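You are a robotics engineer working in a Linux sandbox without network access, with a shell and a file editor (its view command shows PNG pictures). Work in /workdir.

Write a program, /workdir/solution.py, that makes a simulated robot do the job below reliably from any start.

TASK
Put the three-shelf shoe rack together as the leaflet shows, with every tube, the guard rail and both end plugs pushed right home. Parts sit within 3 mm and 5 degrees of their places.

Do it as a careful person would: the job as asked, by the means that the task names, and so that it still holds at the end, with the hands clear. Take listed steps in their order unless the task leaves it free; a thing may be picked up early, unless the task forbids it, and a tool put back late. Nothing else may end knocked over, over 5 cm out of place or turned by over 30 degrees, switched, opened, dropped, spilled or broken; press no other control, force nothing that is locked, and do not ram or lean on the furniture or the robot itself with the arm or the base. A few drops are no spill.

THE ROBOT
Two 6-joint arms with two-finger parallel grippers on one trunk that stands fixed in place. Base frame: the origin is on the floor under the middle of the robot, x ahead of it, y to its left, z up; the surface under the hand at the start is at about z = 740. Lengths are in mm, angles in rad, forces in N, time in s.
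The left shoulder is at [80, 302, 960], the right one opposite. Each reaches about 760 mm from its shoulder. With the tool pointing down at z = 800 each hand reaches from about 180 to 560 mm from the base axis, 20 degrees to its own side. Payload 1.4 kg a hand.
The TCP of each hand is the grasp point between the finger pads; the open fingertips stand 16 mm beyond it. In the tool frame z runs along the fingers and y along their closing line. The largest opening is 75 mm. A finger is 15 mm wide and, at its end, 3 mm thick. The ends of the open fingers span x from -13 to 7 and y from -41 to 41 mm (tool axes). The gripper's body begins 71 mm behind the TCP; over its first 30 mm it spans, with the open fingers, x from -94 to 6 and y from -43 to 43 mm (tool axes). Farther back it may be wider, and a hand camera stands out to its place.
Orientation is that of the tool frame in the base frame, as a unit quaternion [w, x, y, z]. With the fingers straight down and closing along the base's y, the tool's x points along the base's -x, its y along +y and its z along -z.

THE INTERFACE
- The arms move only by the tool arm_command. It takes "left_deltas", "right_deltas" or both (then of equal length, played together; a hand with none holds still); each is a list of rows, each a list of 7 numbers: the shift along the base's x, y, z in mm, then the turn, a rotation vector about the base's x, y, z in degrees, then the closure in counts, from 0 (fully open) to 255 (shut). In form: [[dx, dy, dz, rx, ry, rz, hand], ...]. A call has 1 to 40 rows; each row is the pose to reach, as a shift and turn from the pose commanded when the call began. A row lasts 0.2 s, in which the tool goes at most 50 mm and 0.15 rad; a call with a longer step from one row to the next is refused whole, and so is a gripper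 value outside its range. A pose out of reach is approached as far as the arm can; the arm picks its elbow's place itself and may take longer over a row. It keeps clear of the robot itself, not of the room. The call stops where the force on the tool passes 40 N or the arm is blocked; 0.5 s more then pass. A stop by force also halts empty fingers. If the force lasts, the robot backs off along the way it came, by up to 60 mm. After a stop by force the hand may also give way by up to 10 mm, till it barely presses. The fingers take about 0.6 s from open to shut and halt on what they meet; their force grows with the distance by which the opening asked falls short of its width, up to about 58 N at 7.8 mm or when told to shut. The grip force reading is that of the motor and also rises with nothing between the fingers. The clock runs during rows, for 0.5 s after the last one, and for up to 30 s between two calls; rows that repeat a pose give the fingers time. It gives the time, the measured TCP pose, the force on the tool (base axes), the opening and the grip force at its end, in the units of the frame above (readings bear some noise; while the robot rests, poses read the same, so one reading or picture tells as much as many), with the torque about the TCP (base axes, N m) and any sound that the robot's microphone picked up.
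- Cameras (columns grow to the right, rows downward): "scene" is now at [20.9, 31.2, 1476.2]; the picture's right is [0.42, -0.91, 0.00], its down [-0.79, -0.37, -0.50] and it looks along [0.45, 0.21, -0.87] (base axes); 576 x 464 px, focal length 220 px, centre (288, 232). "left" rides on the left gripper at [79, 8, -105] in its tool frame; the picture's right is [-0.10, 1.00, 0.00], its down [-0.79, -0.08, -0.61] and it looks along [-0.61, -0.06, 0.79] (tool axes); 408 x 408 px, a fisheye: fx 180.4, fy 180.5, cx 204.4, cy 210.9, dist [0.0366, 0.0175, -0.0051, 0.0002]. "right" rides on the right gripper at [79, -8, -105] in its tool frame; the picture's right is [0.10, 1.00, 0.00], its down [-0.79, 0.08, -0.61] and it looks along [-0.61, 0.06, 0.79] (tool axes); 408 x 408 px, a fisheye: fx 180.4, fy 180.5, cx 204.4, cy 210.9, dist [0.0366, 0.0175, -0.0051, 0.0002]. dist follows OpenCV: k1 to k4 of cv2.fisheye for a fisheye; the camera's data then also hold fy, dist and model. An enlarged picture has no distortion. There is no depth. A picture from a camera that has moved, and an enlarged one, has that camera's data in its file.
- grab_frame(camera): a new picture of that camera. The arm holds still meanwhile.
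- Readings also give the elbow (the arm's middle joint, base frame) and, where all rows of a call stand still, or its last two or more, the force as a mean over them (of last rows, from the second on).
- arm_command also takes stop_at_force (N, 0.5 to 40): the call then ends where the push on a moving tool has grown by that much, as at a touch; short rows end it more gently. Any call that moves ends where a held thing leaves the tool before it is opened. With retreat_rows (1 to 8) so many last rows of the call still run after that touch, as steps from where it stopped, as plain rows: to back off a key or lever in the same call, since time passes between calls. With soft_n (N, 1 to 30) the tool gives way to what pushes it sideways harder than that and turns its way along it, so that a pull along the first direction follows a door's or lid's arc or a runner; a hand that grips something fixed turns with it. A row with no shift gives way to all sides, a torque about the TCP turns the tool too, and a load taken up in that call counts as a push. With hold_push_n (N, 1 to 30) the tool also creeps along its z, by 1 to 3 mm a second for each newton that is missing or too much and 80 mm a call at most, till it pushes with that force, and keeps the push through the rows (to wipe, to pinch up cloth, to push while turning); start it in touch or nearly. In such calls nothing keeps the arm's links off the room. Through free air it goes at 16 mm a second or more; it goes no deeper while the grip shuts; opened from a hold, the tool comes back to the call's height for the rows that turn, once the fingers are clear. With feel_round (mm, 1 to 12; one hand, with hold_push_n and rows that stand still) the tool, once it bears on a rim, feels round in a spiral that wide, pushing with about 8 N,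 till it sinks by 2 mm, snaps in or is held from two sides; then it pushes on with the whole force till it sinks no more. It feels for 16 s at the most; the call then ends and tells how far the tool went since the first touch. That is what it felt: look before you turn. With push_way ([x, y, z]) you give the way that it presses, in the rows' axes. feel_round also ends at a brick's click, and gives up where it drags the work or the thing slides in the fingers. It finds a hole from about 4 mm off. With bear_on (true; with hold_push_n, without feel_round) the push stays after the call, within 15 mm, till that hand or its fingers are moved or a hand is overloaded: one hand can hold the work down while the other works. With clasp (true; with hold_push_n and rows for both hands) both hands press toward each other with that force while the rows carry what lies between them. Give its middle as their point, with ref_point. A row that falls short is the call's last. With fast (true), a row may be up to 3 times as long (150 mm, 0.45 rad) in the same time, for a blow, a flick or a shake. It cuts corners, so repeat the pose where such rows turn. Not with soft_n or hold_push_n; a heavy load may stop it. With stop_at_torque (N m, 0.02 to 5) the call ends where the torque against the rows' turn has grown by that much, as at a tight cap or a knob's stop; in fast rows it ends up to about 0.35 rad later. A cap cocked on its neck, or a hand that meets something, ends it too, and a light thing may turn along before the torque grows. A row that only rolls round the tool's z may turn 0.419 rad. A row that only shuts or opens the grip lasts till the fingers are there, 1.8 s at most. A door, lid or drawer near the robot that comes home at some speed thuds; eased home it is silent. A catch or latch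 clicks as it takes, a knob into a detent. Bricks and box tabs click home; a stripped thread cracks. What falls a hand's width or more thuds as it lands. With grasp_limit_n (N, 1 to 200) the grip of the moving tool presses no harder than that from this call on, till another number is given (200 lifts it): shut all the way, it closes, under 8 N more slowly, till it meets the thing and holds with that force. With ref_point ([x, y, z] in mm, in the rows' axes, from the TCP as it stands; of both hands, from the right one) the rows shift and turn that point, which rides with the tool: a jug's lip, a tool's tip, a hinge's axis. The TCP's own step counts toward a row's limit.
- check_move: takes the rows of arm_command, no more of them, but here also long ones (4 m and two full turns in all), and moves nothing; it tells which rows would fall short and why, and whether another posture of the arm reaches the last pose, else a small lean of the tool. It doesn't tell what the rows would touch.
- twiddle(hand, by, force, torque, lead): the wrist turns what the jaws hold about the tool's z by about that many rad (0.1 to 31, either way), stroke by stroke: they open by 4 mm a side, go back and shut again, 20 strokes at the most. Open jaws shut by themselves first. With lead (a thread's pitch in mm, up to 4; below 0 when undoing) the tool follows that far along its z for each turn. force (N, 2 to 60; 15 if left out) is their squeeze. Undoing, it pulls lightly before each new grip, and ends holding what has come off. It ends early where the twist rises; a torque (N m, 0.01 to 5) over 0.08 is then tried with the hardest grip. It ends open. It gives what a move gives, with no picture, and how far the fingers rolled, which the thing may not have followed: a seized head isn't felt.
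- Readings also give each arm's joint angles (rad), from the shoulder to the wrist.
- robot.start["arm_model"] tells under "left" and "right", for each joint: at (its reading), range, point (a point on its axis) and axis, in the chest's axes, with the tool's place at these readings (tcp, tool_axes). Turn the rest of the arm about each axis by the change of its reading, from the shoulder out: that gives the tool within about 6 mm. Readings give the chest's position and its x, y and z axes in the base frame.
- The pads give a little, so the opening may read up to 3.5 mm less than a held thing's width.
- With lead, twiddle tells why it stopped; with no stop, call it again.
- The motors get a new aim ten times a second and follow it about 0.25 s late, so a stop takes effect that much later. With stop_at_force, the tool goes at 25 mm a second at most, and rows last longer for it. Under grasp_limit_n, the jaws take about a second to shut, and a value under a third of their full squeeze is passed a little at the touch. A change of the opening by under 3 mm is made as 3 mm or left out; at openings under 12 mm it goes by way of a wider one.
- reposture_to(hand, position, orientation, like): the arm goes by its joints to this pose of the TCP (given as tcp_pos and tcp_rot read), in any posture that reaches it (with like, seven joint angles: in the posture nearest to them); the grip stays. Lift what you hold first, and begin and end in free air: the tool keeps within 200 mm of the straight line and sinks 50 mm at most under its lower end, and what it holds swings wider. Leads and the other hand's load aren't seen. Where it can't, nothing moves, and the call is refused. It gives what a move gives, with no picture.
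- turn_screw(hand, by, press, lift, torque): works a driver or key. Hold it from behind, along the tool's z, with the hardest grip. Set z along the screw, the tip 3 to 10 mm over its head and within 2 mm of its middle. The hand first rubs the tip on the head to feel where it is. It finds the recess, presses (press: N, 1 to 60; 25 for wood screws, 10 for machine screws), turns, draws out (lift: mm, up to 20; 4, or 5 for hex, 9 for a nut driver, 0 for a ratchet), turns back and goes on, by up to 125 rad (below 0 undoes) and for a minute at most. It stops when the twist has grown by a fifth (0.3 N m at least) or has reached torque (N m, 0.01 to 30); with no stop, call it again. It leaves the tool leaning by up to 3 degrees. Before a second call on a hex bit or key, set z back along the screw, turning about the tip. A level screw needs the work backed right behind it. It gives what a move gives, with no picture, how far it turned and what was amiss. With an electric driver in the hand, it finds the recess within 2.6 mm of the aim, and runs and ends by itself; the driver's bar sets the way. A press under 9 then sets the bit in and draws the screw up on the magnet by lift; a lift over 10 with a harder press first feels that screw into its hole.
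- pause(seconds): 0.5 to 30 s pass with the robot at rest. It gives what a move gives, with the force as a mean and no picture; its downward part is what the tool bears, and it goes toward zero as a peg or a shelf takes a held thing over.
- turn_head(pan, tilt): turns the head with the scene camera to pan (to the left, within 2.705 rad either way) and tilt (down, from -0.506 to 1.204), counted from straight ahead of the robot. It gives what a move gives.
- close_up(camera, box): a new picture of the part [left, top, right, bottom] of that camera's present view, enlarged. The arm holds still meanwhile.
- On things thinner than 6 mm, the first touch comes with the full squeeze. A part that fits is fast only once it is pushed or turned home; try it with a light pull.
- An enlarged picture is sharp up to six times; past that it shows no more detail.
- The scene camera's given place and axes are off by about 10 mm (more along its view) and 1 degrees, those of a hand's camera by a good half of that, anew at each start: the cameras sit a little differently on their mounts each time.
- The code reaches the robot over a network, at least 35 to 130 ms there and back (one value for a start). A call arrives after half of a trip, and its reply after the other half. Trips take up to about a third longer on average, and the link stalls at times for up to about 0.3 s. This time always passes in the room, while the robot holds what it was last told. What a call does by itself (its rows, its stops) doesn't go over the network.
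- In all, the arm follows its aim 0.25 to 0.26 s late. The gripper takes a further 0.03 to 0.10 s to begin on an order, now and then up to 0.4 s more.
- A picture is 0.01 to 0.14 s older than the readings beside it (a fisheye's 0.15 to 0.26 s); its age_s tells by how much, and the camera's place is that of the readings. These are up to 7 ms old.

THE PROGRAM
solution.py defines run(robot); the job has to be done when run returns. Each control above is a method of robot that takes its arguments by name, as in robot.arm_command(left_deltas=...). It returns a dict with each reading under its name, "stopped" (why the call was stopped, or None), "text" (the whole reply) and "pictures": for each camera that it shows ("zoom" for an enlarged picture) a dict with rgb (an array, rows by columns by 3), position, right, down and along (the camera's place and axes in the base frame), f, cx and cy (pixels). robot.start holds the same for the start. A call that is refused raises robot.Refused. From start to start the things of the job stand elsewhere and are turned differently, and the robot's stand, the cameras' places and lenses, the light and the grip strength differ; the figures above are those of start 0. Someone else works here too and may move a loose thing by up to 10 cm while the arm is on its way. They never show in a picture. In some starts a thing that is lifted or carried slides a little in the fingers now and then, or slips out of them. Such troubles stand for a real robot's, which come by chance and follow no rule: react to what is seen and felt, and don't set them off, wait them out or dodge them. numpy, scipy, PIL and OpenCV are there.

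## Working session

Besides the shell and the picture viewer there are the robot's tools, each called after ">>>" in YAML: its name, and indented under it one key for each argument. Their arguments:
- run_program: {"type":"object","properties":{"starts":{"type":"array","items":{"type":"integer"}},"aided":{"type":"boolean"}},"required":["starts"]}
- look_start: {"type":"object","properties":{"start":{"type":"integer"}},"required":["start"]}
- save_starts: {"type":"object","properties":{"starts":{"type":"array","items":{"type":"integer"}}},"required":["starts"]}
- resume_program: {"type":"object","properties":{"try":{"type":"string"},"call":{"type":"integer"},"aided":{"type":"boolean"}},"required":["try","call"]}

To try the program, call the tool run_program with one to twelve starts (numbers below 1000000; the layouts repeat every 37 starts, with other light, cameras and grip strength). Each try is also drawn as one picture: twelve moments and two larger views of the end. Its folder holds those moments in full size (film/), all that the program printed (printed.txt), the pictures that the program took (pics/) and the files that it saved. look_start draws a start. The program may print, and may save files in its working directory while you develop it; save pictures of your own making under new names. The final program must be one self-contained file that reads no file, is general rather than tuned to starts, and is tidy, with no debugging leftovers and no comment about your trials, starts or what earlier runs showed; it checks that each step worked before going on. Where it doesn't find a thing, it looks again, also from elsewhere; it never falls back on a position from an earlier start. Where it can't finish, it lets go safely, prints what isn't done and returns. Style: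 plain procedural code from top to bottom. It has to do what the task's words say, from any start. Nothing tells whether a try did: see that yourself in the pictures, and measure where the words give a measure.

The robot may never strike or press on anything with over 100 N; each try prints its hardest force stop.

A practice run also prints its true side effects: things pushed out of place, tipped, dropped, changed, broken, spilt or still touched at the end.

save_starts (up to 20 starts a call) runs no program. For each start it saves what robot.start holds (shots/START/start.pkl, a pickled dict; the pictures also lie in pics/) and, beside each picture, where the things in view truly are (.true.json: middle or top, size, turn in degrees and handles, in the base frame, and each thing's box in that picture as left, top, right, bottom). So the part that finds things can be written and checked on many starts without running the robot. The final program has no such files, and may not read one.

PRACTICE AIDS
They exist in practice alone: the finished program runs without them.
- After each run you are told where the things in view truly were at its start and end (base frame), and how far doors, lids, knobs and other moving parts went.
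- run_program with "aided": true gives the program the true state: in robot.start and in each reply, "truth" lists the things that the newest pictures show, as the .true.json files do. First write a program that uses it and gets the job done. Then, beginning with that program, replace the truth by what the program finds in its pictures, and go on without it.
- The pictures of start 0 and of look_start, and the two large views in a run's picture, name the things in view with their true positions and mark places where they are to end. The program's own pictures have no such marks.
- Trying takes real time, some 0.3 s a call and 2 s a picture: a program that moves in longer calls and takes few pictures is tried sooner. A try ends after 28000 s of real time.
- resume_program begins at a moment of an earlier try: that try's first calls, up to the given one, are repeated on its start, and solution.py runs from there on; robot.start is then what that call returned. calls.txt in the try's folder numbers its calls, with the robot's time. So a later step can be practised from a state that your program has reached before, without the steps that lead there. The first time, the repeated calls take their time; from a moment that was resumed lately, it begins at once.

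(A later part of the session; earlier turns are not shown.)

```bash
cd /workdir && cat src/shelves.py src/parts.py
```

```text
# ---------------------------------------------------------------- the shelves
# A shelf's frame lies in the plane of its socket rims, with x along its length.

RIM_Z = 778.0
HALF_LENGTH, HALF_WIDTH = 211.4, 114.1
SOCKETS = np.array([[a * HALF_LENGTH, b * HALF_WIDTH, 0.0] for a in (-1, 1) for b in (-1, 1)])
PRINT_FACE = shift(z=-5.1)
PRINT_HALF = (180.0, 95.0)


def table_map(picture, z, spacing):
    """The table as seen from above at height z; rows run along y, columns along x."""
    points = grid(60, 1000, -450, 1050, spacing, z)
    return sample(picture, put(eye('scene'), points))[0], points


def vivid(colours):
    """Which colours are the blue, the red or the yellow of the print."""
    r, g, b = np.moveaxis(colours + 5, -1, 0)
    return ((b > 1.45 * r) | (r > 1.9 * g) | (g > 2.2 * b)) & (colours.max(-1) > 50)


def clear_shelf_guess(picture):
    """Rough pose of the shelf whose blue print shows best as a whole."""
    colours, points = table_map(picture, RIM_Z - 5, 3.0)
    printed = cv2.morphologyEx(vivid(colours).astype(np.uint8), cv2.MORPH_CLOSE, np.ones((9, 9), np.uint8))
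    guesses = []
    for outline in cv2.findContours(printed, cv2.RETR_EXTERNAL, cv2.CHAIN_APPROX_SIMPLE)[0]:
        (i, j), sides, angle = cv2.minAreaRect(outline)
        yaw = np.radians(angle + 90 * (sides[1] > sides[0]))
        miss = np.abs(3.0 * np.sort(sides) - [206, 370]).sum()
        guesses.append((miss, flat(*(points[0, 0, :2] + 3.0 * np.array([i, j])), RIM_Z, (yaw + np.pi / 2) % np.pi - np.pi / 2)))
    return [T for miss, T in sorted(guesses, key=lambda guess: guess[0]) if miss < 70]


def shelf_by_sockets(T):
    """Exact pose of a shelf from its four socket rims, and the pictures used."""
    C, found, pictures = eye('scene'), [], []
    for end in (SOCKETS[:2], SOCKETS[2:]):
        picture = close_view('scene', put(T, np.r_[end, end * [-0.1, 1, 1]]), 25)
        pictures.append(picture)
        for socket in end:
            centre, score = find_ring(picture, C @ T, socket, 24)
            if score < 0.68:
                return None, pictures
            found.append((picture, socket, pixels(picture, put(C @ T, centre))))
    x, _, left = fit(lambda x: np.concatenate([pixels(p, put(C @ T @ nudge(x), socket)) - seen for p, socket, seen in found]),
                     spread(30, 3), 0.3)
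    return (T @ nudge(x) if np.abs(left).max() < 1.0 else None), pictures


def search_print(picture, z, near=None, reach=160.0):
    """Rough poses of flat shelves at rim height z, best first, from a scene picture."""
    spacing = 4.0
    colours, points = table_map(picture, z - 5, spacing / 2)
    image = detail(cv2.resize(colours, None, fx=0.5, fy=0.5, interpolation=cv2.INTER_AREA), 8)
    copy = S['print']
    small = cv2.GaussianBlur(copy['rgb'], (0, 0), 3)
    found = []
    for yaw in np.radians(np.arange(0, 360, 5)):
        if near is not None and np.cos(yaw - yaw_of(near)) < 0.6:
            continue
        local = put(inv(flat(0, 0, 0, yaw)), grid(-204, 204, -204, 204, spacing))[..., :2]
        mask = (np.abs(local) < copy['half'] - 4).all(2).astype(np.float32)
        u = ((local + copy['half']) / copy['spacing']).astype(np.float32)
        model = detail(cv2.remap(small, u[..., 0], u[..., 1], cv2.INTER_LINEAR, borderMode=cv2.BORDER_REFLECT), 8) * mask[..., None]
        energy = cv2.matchTemplate((image ** 2).sum(2), mask, cv2.TM_CCORR).clip(0)
        size = (model ** 2).sum()
        score = cv2.matchTemplate(image, model, cv2.TM_CCORR) / np.sqrt(size * (energy + 0.1 * size))
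        for _ in range(3):
            j, i = np.unravel_index(score.argmax(), score.shape)
            centre = points[0, 0, :2] + 205 + spacing * np.array([i, j])
            if near is None or np.linalg.norm(centre - near[:2, 3]) < reach:
                found.append((score[j, i], flat(*centre, z, yaw)))
            score[max(j - 40, 0):j + 40, max(i - 40, 0):i + 40] = -1
    best = []
    for score, T in sorted(found, key=lambda f: -f[0]):
        if score > 0.3 and all(np.linalg.norm(T[:2, 3] - B[:2, 3]) > 200 for B in best):
            note('search', round(score, 2), T[:2, 3], np.degrees(yaw_of(T)))  # DEV
            best.append(T)
    return best


def see_shelf(T, prior, rough=False):
    """Pose of a shelf near T from the scene camera, or None."""
    picture = close_view('scene', face_points(T @ PRINT_FACE, S['print']), 20 if rough else 5)
    if picture is None:
        return None
    face, count = track_print([picture], T @ PRINT_FACE, S['print'], prior, rough)
    note('see_shelf', count, twist(face @ inv(PRINT_FACE)) * [1, 1, 1, 57.3, 57.3, 57.3])  # DEV
    return face @ inv(PRINT_FACE) if count >= 14 else None


def levelled(T):
    return flat(*T[:2, 3], T[2, 3], yaw_of(T))


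def shelf_guesses(picture):
    """Rough poses of shelves: first of those whose print stands out, then of others with a print like theirs."""
    clear = clear_shelf_guess(picture)
    yield from clear
    if clear:
        S['print'] = learn_print([dict(picture, eye='scene')], clear[0] @ PRINT_FACE, *PRINT_HALF)
        yield from search_print(picture, RIM_Z)[:3]


def survey_shelves():
    """Learn the print from a shelf in clear view, find all three, and level the table frame on them."""
    picture = whole_view('scene')
    for guess in shelf_guesses(picture):
        first, pictures = shelf_by_sockets(guess)
        if first is not None:
            break
    else:
        return None
    S['print'] = learn_print(pictures, first @ PRINT_FACE, *PRINT_HALF)
    shelves = [see_shelf(T, spread(25, 3), True) for T in search_print(picture, first[2, 3])[:3]]
    if len(shelves) < 3 or any(T is None for T in shelves):
        return None
    corners = np.vstack([put(T, SOCKETS * 0.7) for T in shelves])
    normal = np.linalg.svd(corners - corners.mean(0))[2][2]
    level = about(S['scene'][:3, 3], np.cross(normal * np.sign(normal[2]), UP))
    level = shift(z=RIM_Z - put(level, corners)[:, 2].mean()) @ level
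    S['scene'] = level @ S['scene']
    note('level', put(level, corners)[:, 2] - RIM_Z)  # DEV
    shelves = [see_shelf_on(levelled(level @ T), RIM_Z) for T in shelves]
    return None if any(T is None for T in shelves) else sorted(shelves, key=lambda T: T[1, 3])


def see_shelf_on(T, z, rough=False):
    """Pose of a shelf that is known to lie level with its rims at height z."""
    return see_shelf(flat(*T[:2, 3], z, yaw_of(T)), spread([20, 20, 0.01], [0.001, 0.001, 4]), rough)



# ---------------------------------------------------------------- rods
# Tubes, sleeves, the rail and the plugs are seen by their outlines. An outline
# mark is (picture, point of the part, pixel where it shows, normal of the edge in
# mm per pixel). A belief is a part's pose and its covariance, in the part's axes.

def edge_strength(colours, along):
    """Colour gradients of a sampled strip, across (columns) and along it, after smoothing along it."""
    smooth = cv2.GaussianBlur(np.sqrt(colours + 8), (0, 0), sigmaX=0.7, sigmaY=along)
    return np.gradient(smooth, axis=1), np.gradient(smooth, axis=0)


def nearness(k):
    """Weights for k steps to either side of where a thing is expected."""
    return 1 - 0.3 * np.linspace(-1, 1, 2 * k + 1) ** 2


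def rod_sides(picture, T, A, B, radius, reach, tilt=None, slack=0.05):
    """Marks on both sides of a rod whose axis runs from A to B in the frame T (camera-from-part), a score, and the miss of its radius."""
    A, B, eye_at = np.array(A, float), np.array(B, float), inv(T)[:3, 3]
    side = unit(np.cross(B - A, A - eye_at))
    spacing = max(0.6 * np.linalg.norm((A + B) / 2 - eye_at) / picture['f'], reach / 70)
    k, w = int(reach / spacing), radius / spacing
    m = int((reach if tilt is None else tilt) / spacing) + 1
    n = k + m + int(w) + 4
    colours, inside = sample(picture, put(T, np.linspace(A, B, 96)[:, None] + np.arange(-n, n + 1)[:, None] * spacing * side))
    rows = np.flatnonzero(inside[:, n])
    if len(rows) < 30:
        return [], 0.0, 0.0
    across, along = (np.linalg.norm(g, axis=2)[rows] for g in edge_strength(colours, 0.8))
    along *= spacing / (np.linalg.norm(B - A) / 95)
    strength = (np.log1p(across / 0.05) * across ** 2 / (across ** 2 + 6 * along ** 2 + 1e-6) * inside[rows]).astype(np.float32)
    size = strength.shape[::-1]
    profile = np.array([cv2.warpAffine(strength, np.float32([[1, 2 * s / size[1], -s], [0, 1, 0]]), size,
                                       flags=cv2.INTER_LINEAR | cv2.WARP_INVERSE_MAP).mean(0) for s in range(-m - 2, m + 3)])
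    ridge = (profile - cv2.GaussianBlur(profile, (0, 0), sigmaX=4, sigmaY=0.1) * 0.5).clip(0)
    loose = max(1, int(round(slack * w)))
    best = cv2.dilate(ridge, np.ones((3, 2 * loose + 1), np.uint8))
    columns = np.arange(n - k, n + k + 1)
    pair = np.sqrt(best[2:-2, columns - int(round(w))] * best[2:-2, columns + int(round(w))])
    j, i = np.unravel_index((pair * nearness(m)[:, None] * nearness(k)).argmax(), pair.shape)
    ends = A + (B - A) * rows[[0, -1], None] / 95
    marks, miss = [], -radius
    for sign in (-1, 1):
        column = columns[i] + sign * int(round(w))
        u = peak(np.pad(profile[j:j + 5, column - loose - 1:column + loose + 2], 1, 'edge') - 1e-3 * np.pad(np.zeros((5, 2 * loose + 3)), 1, constant_values=1))[0]
        offset, slope = u[0] + column - loose - 2 - n, u[1] + j - m - 3
        miss += sign * offset * spacing / 2
        seen = pixels(picture, put(T, ends + np.outer(offset + slope * np.array([-1, 1]), side) * spacing))
        normal = unit((seen[1] - seen[0])[::-1] * [1, -1])
        size = (pixels(picture, put(T, ends + side)) - pixels(picture, put(T, ends))) @ normal
        marks += [(picture, end + sign * radius * side, pixel, normal / s) for end, pixel, s in zip(ends, seen, size)]
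    return marks, pair[j, i], abs(miss)


def rod_end(picture, T, end, outward, radius, reach, plain):
    """Mark on the outline of a rod's flat end, and a score. A plain rod ends at the first clear edge."""
    end, outward, eye_at = np.array(end, float), unit(outward), inv(T)[:3, 3]
    view = unit(end - eye_at)
    side = unit(np.cross(outward, view))
    bulge = np.cross(outward, side) * np.copysign(1, view @ outward)
    spacing = 0.6 * np.linalg.norm(end - eye_at) / picture['f'] / np.linalg.norm(np.cross(outward, view))
    angles = np.arcsin(np.linspace(-0.75, 0.75, 15))
    arc = end + radius * (np.outer(np.sin(angles), side) + np.outer(np.cos(angles), bulge))
    k = int(reach / spacing) + 1
    colours, inside = sample(picture, put(T, arc[:, None] + np.arange(-k, k + 1)[:, None] * spacing * outward))
    profile = (np.log1p(np.linalg.norm(edge_strength(colours, 0.5)[0], axis=2) / 0.05) * inside).mean(0)
    if plain:
        clear = (profile[:-1] > 1.35) & (np.diff(profile) < 0)
        profile[clear.argmax() + 2:] *= 1 - clear.any()
    u, score = peak(np.outer([0.5, 1, 0.5], profile * nearness(k)))
    seen = pixels(picture, put(T, arc[7] + np.outer([u[0] - k, u[0] - k + 1], outward) * spacing))
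    return [(picture, arc[7], seen[0], unit(seen[1] - seen[0]) * put(T, end)[2] / picture['f'] * abs(put(T, view + eye_at)[2]))], score


def take_marks(belief, marks, tolerance=0.3):
    """Work marks into a belief, unless they are at odds with it."""
    T, prior = belief['T'], belief['cov']
    x, information, left = fit(lambda x: np.array([(pixels(picture, put(picture['from'] @ T @ nudge(x), point)) - seen) @ normal
                                                   for picture, point, seen, normal in marks]), prior, tolerance)
    surprise = x @ np.linalg.solve(prior, x) + left @ left / tolerance ** 2
    DEV['marks'].append((DEV['n'], [(m[0].get('n'), m[2]) for m in marks]))  # DEV
    DEV['last'] = f'{surprise:.0f}'  # DEV
    if surprise > 20:
        return False
    belief.update(T=T @ nudge(x), cov=np.linalg.inv(information + np.linalg.inv(prior)))
    return True


def point_doubt(belief, point):
    """Covariance of a point of the part, in the part's axes."""
    J = np.c_[np.eye(3), np.cross(np.eye(3), point).T]
    return J @ belief['cov'] @ J.T


def unhidden(picture, points, skip):
    """Which points of the table frame are hidden neither by things nor by an arm."""
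    towards = inv(picture['from'])[:3, 3] - points
    length = np.minimum(np.linalg.norm(towards, axis=1, keepdims=True) - 25, 400)
    along = points[:, None] + (towards / np.linalg.norm(towards, axis=1, keepdims=True) * length)[:, None] * np.linspace(0.04, 1, 60)[:, None]
    free = distances(along.reshape(-1, 3))[[name not in skip and name != 'board' for name in S['boxes']]].min(0, initial=99) > 1
    for hand in {'left', 'right'} - {picture['eye']}:
        centres, radii = balls(hand, S[hand]['q'], S[hand]['gap'], None)
        free &= (np.linalg.norm(along.reshape(-1, 1, 3) - centres, axis=2) > radii + 3).all(1)
    return free.reshape(len(points), -1).all(1)


def see_sides(belief, picture, A, B, radius, skip=(), tolerance=0.3):
    points = np.linspace(A, B, 16)
    points = points[unhidden(picture, put(belief['T'], points), skip)] if picture else points[:0]
    if len(points) < 5:
        return False
    T, A, B = picture['from'] @ belief['T'], points[0], points[-1]
    side = unit(np.cross(B - A, A - inv(T)[:3, 3]))
    reach = 1.5 + 3 * np.sqrt(max(side @ point_doubt(belief, p) @ side for p in (A, B)))
    lever = np.cross((B - A) / 2, side)
    marks, score, miss = rod_sides(picture, T, A, B, radius, reach, 0.7 + 3 * np.sqrt(lever @ belief['cov'][3:, 3:] @ lever))
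    DEV['last'] = '-'  # DEV
    used = score > 0.7 and take_marks(belief, marks, max(tolerance, miss))
    DEV['sees'].append(f"{picture['eye']} sides {score:.1f} s{DEV['last']}{'' if used else ' NO'}")  # DEV
    return used


def see_end(belief, picture, end, outward, radius, skip=(), plain=False):
    if not picture or not unhidden(picture, put(belief['T'], [end + 5 * np.asarray(outward)]), skip)[0]:
        return False
    T = picture['from'] @ belief['T']
    view = unit(end - inv(T)[:3, 3])
    normal = (outward - view * (view @ outward)) / (1 - (view @ outward) ** 2)
    marks, score = rod_end(picture, T, end, outward, radius, 1.5 + 3 * np.sqrt(normal @ point_doubt(belief, end) @ normal), plain)
    DEV['last'] = '-'  # DEV
    used = score > 1.0 and take_marks(belief, marks)
    DEV['sees'].append(f"{picture['eye']} end {score:.1f} s{DEV['last']}{'' if used else ' NO'}")  # DEV
    return used


def see_mouth(belief, picture, centre, kind, skip=()):
    """Work a round opening that faces up the part's z into a belief."""
    if not picture or not unhidden(picture, put(belief['T'], [centre + 3 * UP]), skip)[0]:
        return False
    radius, wall, outer, least = kind
    T = picture['from'] @ belief['T']
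    view = unit(centre - inv(T)[:3, 3])
    onto = (np.eye(3) - np.outer(view, UP) / view[2])[:2]
    reach = 2 + 3 * np.sqrt(np.linalg.eigvalsh(onto @ point_doubt(belief, centre) @ onto.T).max())
    seen, score = find_ring(picture, T, centre, min(reach, 40), radius, wall, outer)
    marks = [(picture, np.array(centre, float), pixels(picture, put(T, seen)), normal * put(T, seen)[2] / picture['f']) for normal in np.eye(2)]
    DEV['last'] = '-'  # DEV
    used = score > least and take_marks(belief, marks)
    DEV['sees'].append(f"{picture['eye']} mouth {score:.2f} s{DEV['last']}{'' if used else ' NO'}")  # DEV
    return used


def see_cloth_edge(belief, picture, A, B, radius):
    """Work into a belief the outline of the sleeve from A to B, beyond which no printed cloth shows."""
    if not picture:
        return False
    T, middle = picture['from'] @ belief['T'], (A + B) / 2
    side = unit(np.cross(B - A, A - inv(T)[:3, 3]))
    side *= np.sign(side[0])
    offsets = np.arange(-24, 52, 0.25)
    colours, inside = sample(picture, put(T, np.linspace(A, B, 80)[:, None] + offsets[:, None] * side))
    cloth = np.r_[0, np.cumsum((vivid(colours) & inside).mean(0))]
    before, after = (cloth[10:-30] - cloth[:-40]) / 10, (cloth[40:] - cloth[10:-30]) / 30
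    scores = (before - 2 * after) * (inside.mean(0)[39:] > 0.5)
    u = pixels(picture, put(T, middle + np.outer(offsets[scores.argmax() + 10] + np.array([0, 1]), side)))
    DEV['last'] = '-'  # DEV
    used = scores.max() > 0.4 and take_marks(belief, [(picture, middle + radius * side, u[0], (u[1] - u[0]) / np.sum((u[1] - u[0]) ** 2))], 0.8)
    DEV['sees'].append(f"{picture['eye']} edge {scores.max():.2f} {offsets[scores.argmax() + 10] - radius:.1f} s{DEV['last']}{'' if used else ' NO'}")  # DEV
    return used


def carried(cov, X):
    """A pose covariance in the axes of one frame, as it is in the frame X (given in the first)."""
    R, p = inv(X)[:3, :3], inv(X)[:3, 3]
    A = np.block([[R, np.cross(p, R.T).T], [np.zeros((3, 3)), R]])
    return A @ cov @ A.T


def held_belief(hand, mm, degrees):
    """Belief about the held part, which may have shifted and turned in the fingers by so much (tool axes)."""
    return dict(T=held_at(hand), cov=carried(spread(mm, degrees), S[hand]['held']['pose']))


def add_arm_doubt(belief, hand):
    """Widen a belief that rests on a hand's camera by how well that camera's place is known."""
    H = camera_slopes(hand)
    belief['cov'] = belief['cov'] + carried(3 * H @ S[hand]['cov'] @ H.T, eye(hand) @ belief['T'])


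def sight_mouth(hand, picture, point, kind):
    """Let the arm learn from an opening whose place is known."""
    seen, score = find_ring(picture, picture['from'], point, 7, *kind[:3]) if picture else (point, 0)
    DEV['sees'].append(f"sight {score:.2f} {seen - point}")  # DEV
    if score > kind[3]:
        learn_point(hand, picture, point, seen)


def openings(picture, z, radius, wall, outer, least):
    """Dark round openings that lie level at height z, as (place, score), best first."""
    height, width = picture['rgb'].shape[:2]
    plane = picture['from'] @ shift(z=z)
    corners = on_plane(picture, plane, np.array([[0, 0], [width, 0], [0, height], [width, height]], float))
    centre, reach = (corners.min(0) + corners.max(0)) / 2, min(np.ptp(corners, axis=0).max() / 2, 300)
    scores = ring_scores(picture, plane, centre, reach, radius, wall, 0.8, outer)
    best = np.argwhere((scores == cv2.dilate(scores, np.ones((11, 11), np.uint8))) & (scores > least))
    found = [(centre + [*(u[::-1] - len(scores) // 2) * 0.8, z], scores[tuple(u)]) for u in best]
    return sorted(found, key=lambda f: -f[1])


def blueness(picture, P):
    """Share of some points of the table frame that show the blue of the cloth."""
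    colours, inside = sample(picture, put(picture['from'], np.reshape(P, (1, -1, 3))))
    return np.mean(inside & (colours[..., 2] + 4 > 1.45 * (colours[..., 0] + 4)))


def distinct(found, apart):
    """The best of every cluster of (place, score, ...), best first."""
    kept = []
    for one in sorted(found, key=lambda f: -f[1]):
        if all(np.linalg.norm(one[0] - other[0]) > apart for other in kept):
            kept.append(one)
    return kept


# ---------------------------------------------------------------- the loose parts
# A tube's frame lies at its top. A panel's lies in the middle of its upper edge
# and the rail's in the middle of its bar, with x along them. All have z up.

BOARD_Z = 751.0
TUBE_LENGTH, TUBE_RADIUS = 165.0, 5.0
PANEL_HEIGHT, SLEEVE_RADIUS = 122.0, 8.0
RAIL_HEIGHT = 75.5
PLUG_TOP, PLUG_RADIUS, PLUG_HEAD, PLUG_LENGTH = 778.0, 8.0, 11.0, 25.0
# Round openings: radius and width of the rim, weight of its outer edge, least score.
SOCKET_MOUTH, TUBE_MOUTH, SLEEVE_MOUTH = (6.8, 1.9, 0.25, 0.6), (5.4, 2.4, 0, 0.7), (7.0, 2.2, 0.15, 0.5)


def tube_score(picture, top, opening):
    """How well a dark opening, a shaft below it and that shaft's plain colour make a standing tube."""
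    T = picture['from'] @ shift(*top)
    neck = rod_sides(picture, T, [0, 0, -8], [0, 0, -30], TUBE_RADIUS, 1.5, 0.6)[1]
    shaft = rod_sides(picture, T, [0, 0, -8], [0, 0, -135], TUBE_RADIUS, 4, 3.5)[1]
    colours = sample(picture, put(T, np.linspace([0, 0, -10], [0, 0, -130], 60)[None]))[0]
    busy = np.linalg.norm(np.diff(np.sqrt(colours[0] + 8), axis=0), axis=1).mean()
    return opening + 0.25 * min(neck, shaft, 1.4) - 0.5 * busy - blueness(picture, top + grid(-2, 2, -2, 2, 2))


def off_rack(point):
    return (np.abs(put(inv(S['rack'][0]), point)[:2]) > [HALF_LENGTH + 15, HALF_WIDTH + 15]).any()


def find_tubes(pictures, count):
    found = [(top, tube_score(picture, top, score)) for picture in pictures
             for top, score in openings(picture, BOARD_Z + TUBE_LENGTH, *TUBE_MOUTH)[:30] if off_rack(top) and top[0] < S['board'][1] + 110]
    found = distinct(found, 25)
    note('tubes', np.array([f[1] for f in found[:count + 2]]))  # DEV
    return [shift(*top) for top, score in found[:count] if score > 1.03]


def find_panels(pictures, count):
    mouths = distinct([(p, score, picture) for picture in pictures
                       for p, score in openings(picture, BOARD_Z + PANEL_HEIGHT, *SLEEVE_MOUTH)
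                       if blueness(picture, p + grid(-4, 4, -4, 4, 2)) > 0.8], 12)
    found = []
    for (near, _, _), (far, _, _) in itertools.permutations(mouths[:14], 2):
        if abs(np.linalg.norm(far - near) - 2 * HALF_WIDTH) < 7 and far[1] > near[1]:
            edge = np.linspace(near, far, 60)[4:-4]
            score = max(blueness(p, edge) * rod_sides(p, p['from'], edge[0], edge[-1], 1.5, 1.5, 1.0)[1] for p in pictures)
            found.append(((near + far) / 2, score, np.arctan2(*(far - near)[1::-1])))
    note('panels', np.array([f[1] for f in distinct(found, 10)[:count + 2]]))  # DEV
    return [flat(*middle, yaw) for middle, score, yaw in distinct(found, 10)[:count] if score > 1.0]


def find_rails(pictures, count):
    """Rough pose of the rail on the board, from its bar; its place along itself is not found here."""
    x0, x1, y0, y1 = S['board']
    found = []
    for picture in pictures:
        for x in np.arange(max(x0 - 100, PLATE_EDGE + S['left']['x'][FOOT][0] + 25), x1 + 10, 20):
            T = flat(x, (y0 + y1) / 2 - 13, BOARD_Z + RAIL_HEIGHT + 2, np.pi / 2)
            marks, score, miss = rod_sides(picture, picture['from'] @ T, [-150, 0, 0], [150, 0, 0], TUBE_RADIUS, 12, 12)
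            belief = dict(T=T, cov=spread([0.01, 20, 0.01], [0.01, 0.01, 5]))
            if marks and marks[1][1][0] - marks[0][1][0] > 150 and take_marks(belief, marks, max(0.5, miss)):
                T = belief['T']
                found.append((score * (1 - blueness(picture, put(T, grid(-100, 100, -3, 3, 3)))) ** 2, T))
    found.sort(key=lambda f: -f[0])
    note('bar', [(f[0], twist(f[1])) for f in found[:1]])  # DEV
    return [T for score, T in found[:count] if score > 1.0]


def blackness(picture, centre):
    """How much darker and greyer than the wood round it a plug's head at this place would be."""
    ring = np.array([[np.cos(a), np.sin(a), 0] for a in np.arange(16) * np.pi / 8])
    colours = np.log(sample(picture, put(picture['from'], centre + np.array([3 * ring, 6 * ring, 14 * ring])))[0] + 10)
    warmth = 1.5 * colours[..., 0] - colours[..., 2]
    return np.median(warmth[2]) - np.median(warmth[:2])


def find_plugs(pictures, count):
    x0, x1, y0, y1 = S['board']
    found = distinct([(p, score + blackness(picture, p)) for picture in pictures
                      for p, score in openings(picture, PLUG_TOP - 7, 11.0, 4.5, 0, 0.6)[:40] if x0 < p[0] < x1 and y0 < p[1] < y1], 20)
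    note('plugs', np.array([[*f[0][:2], f[1]] for f in found[:count + 2]]).ravel())  # DEV
    return [shift(*p + 7 * UP) for p, score in found[:count] if score > 1.5]


def see_plug(belief, picture, skip):
    """Work the outline of a plug's head into a belief."""
    seen = see_sides(belief, picture, -2 * UP, (1 - PLUG_HEAD) * UP, PLUG_RADIUS, skip)
    return see_end(belief, picture, -PLUG_HEAD * UP, -UP, PLUG_RADIUS, skip) and seen


def see_plug_tip(belief, picture):
    """Work the rounded dark tip of a plug's stem into a belief."""
    if not picture:
        return False
    T, centre = picture['from'] @ belief['T'], (4 - PLUG_LENGTH) * UP
    view = unit(centre - inv(T)[:3, 3])
    side = unit(np.cross(UP, view))
    across = rigid(np.c_[np.cross(side, view), side, view], centre)
    reach = 2 + 3 * np.sqrt(np.linalg.eigvalsh(across[:3, :2].T @ point_doubt(belief, centre) @ across[:3, :2]).max())
    seen, score = find_ring(picture, T @ across, np.zeros(3), reach, 5.5, 1.1, 0, 0.66)
    marks = [(picture, centre, pixels(picture, put(T @ across, seen)), normal * put(T, centre)[2] / picture['f']) for normal in np.eye(2)]
    DEV['last'] = '-'  # DEV
    used = score > 0.6 and take_marks(belief, marks, 0.4)
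    DEV['sees'].append(f"{picture['eye']} tip {score:.2f} {seen[:2]} s{DEV['last']}{'' if used else ' NO'}")  # DEV
    return used
```

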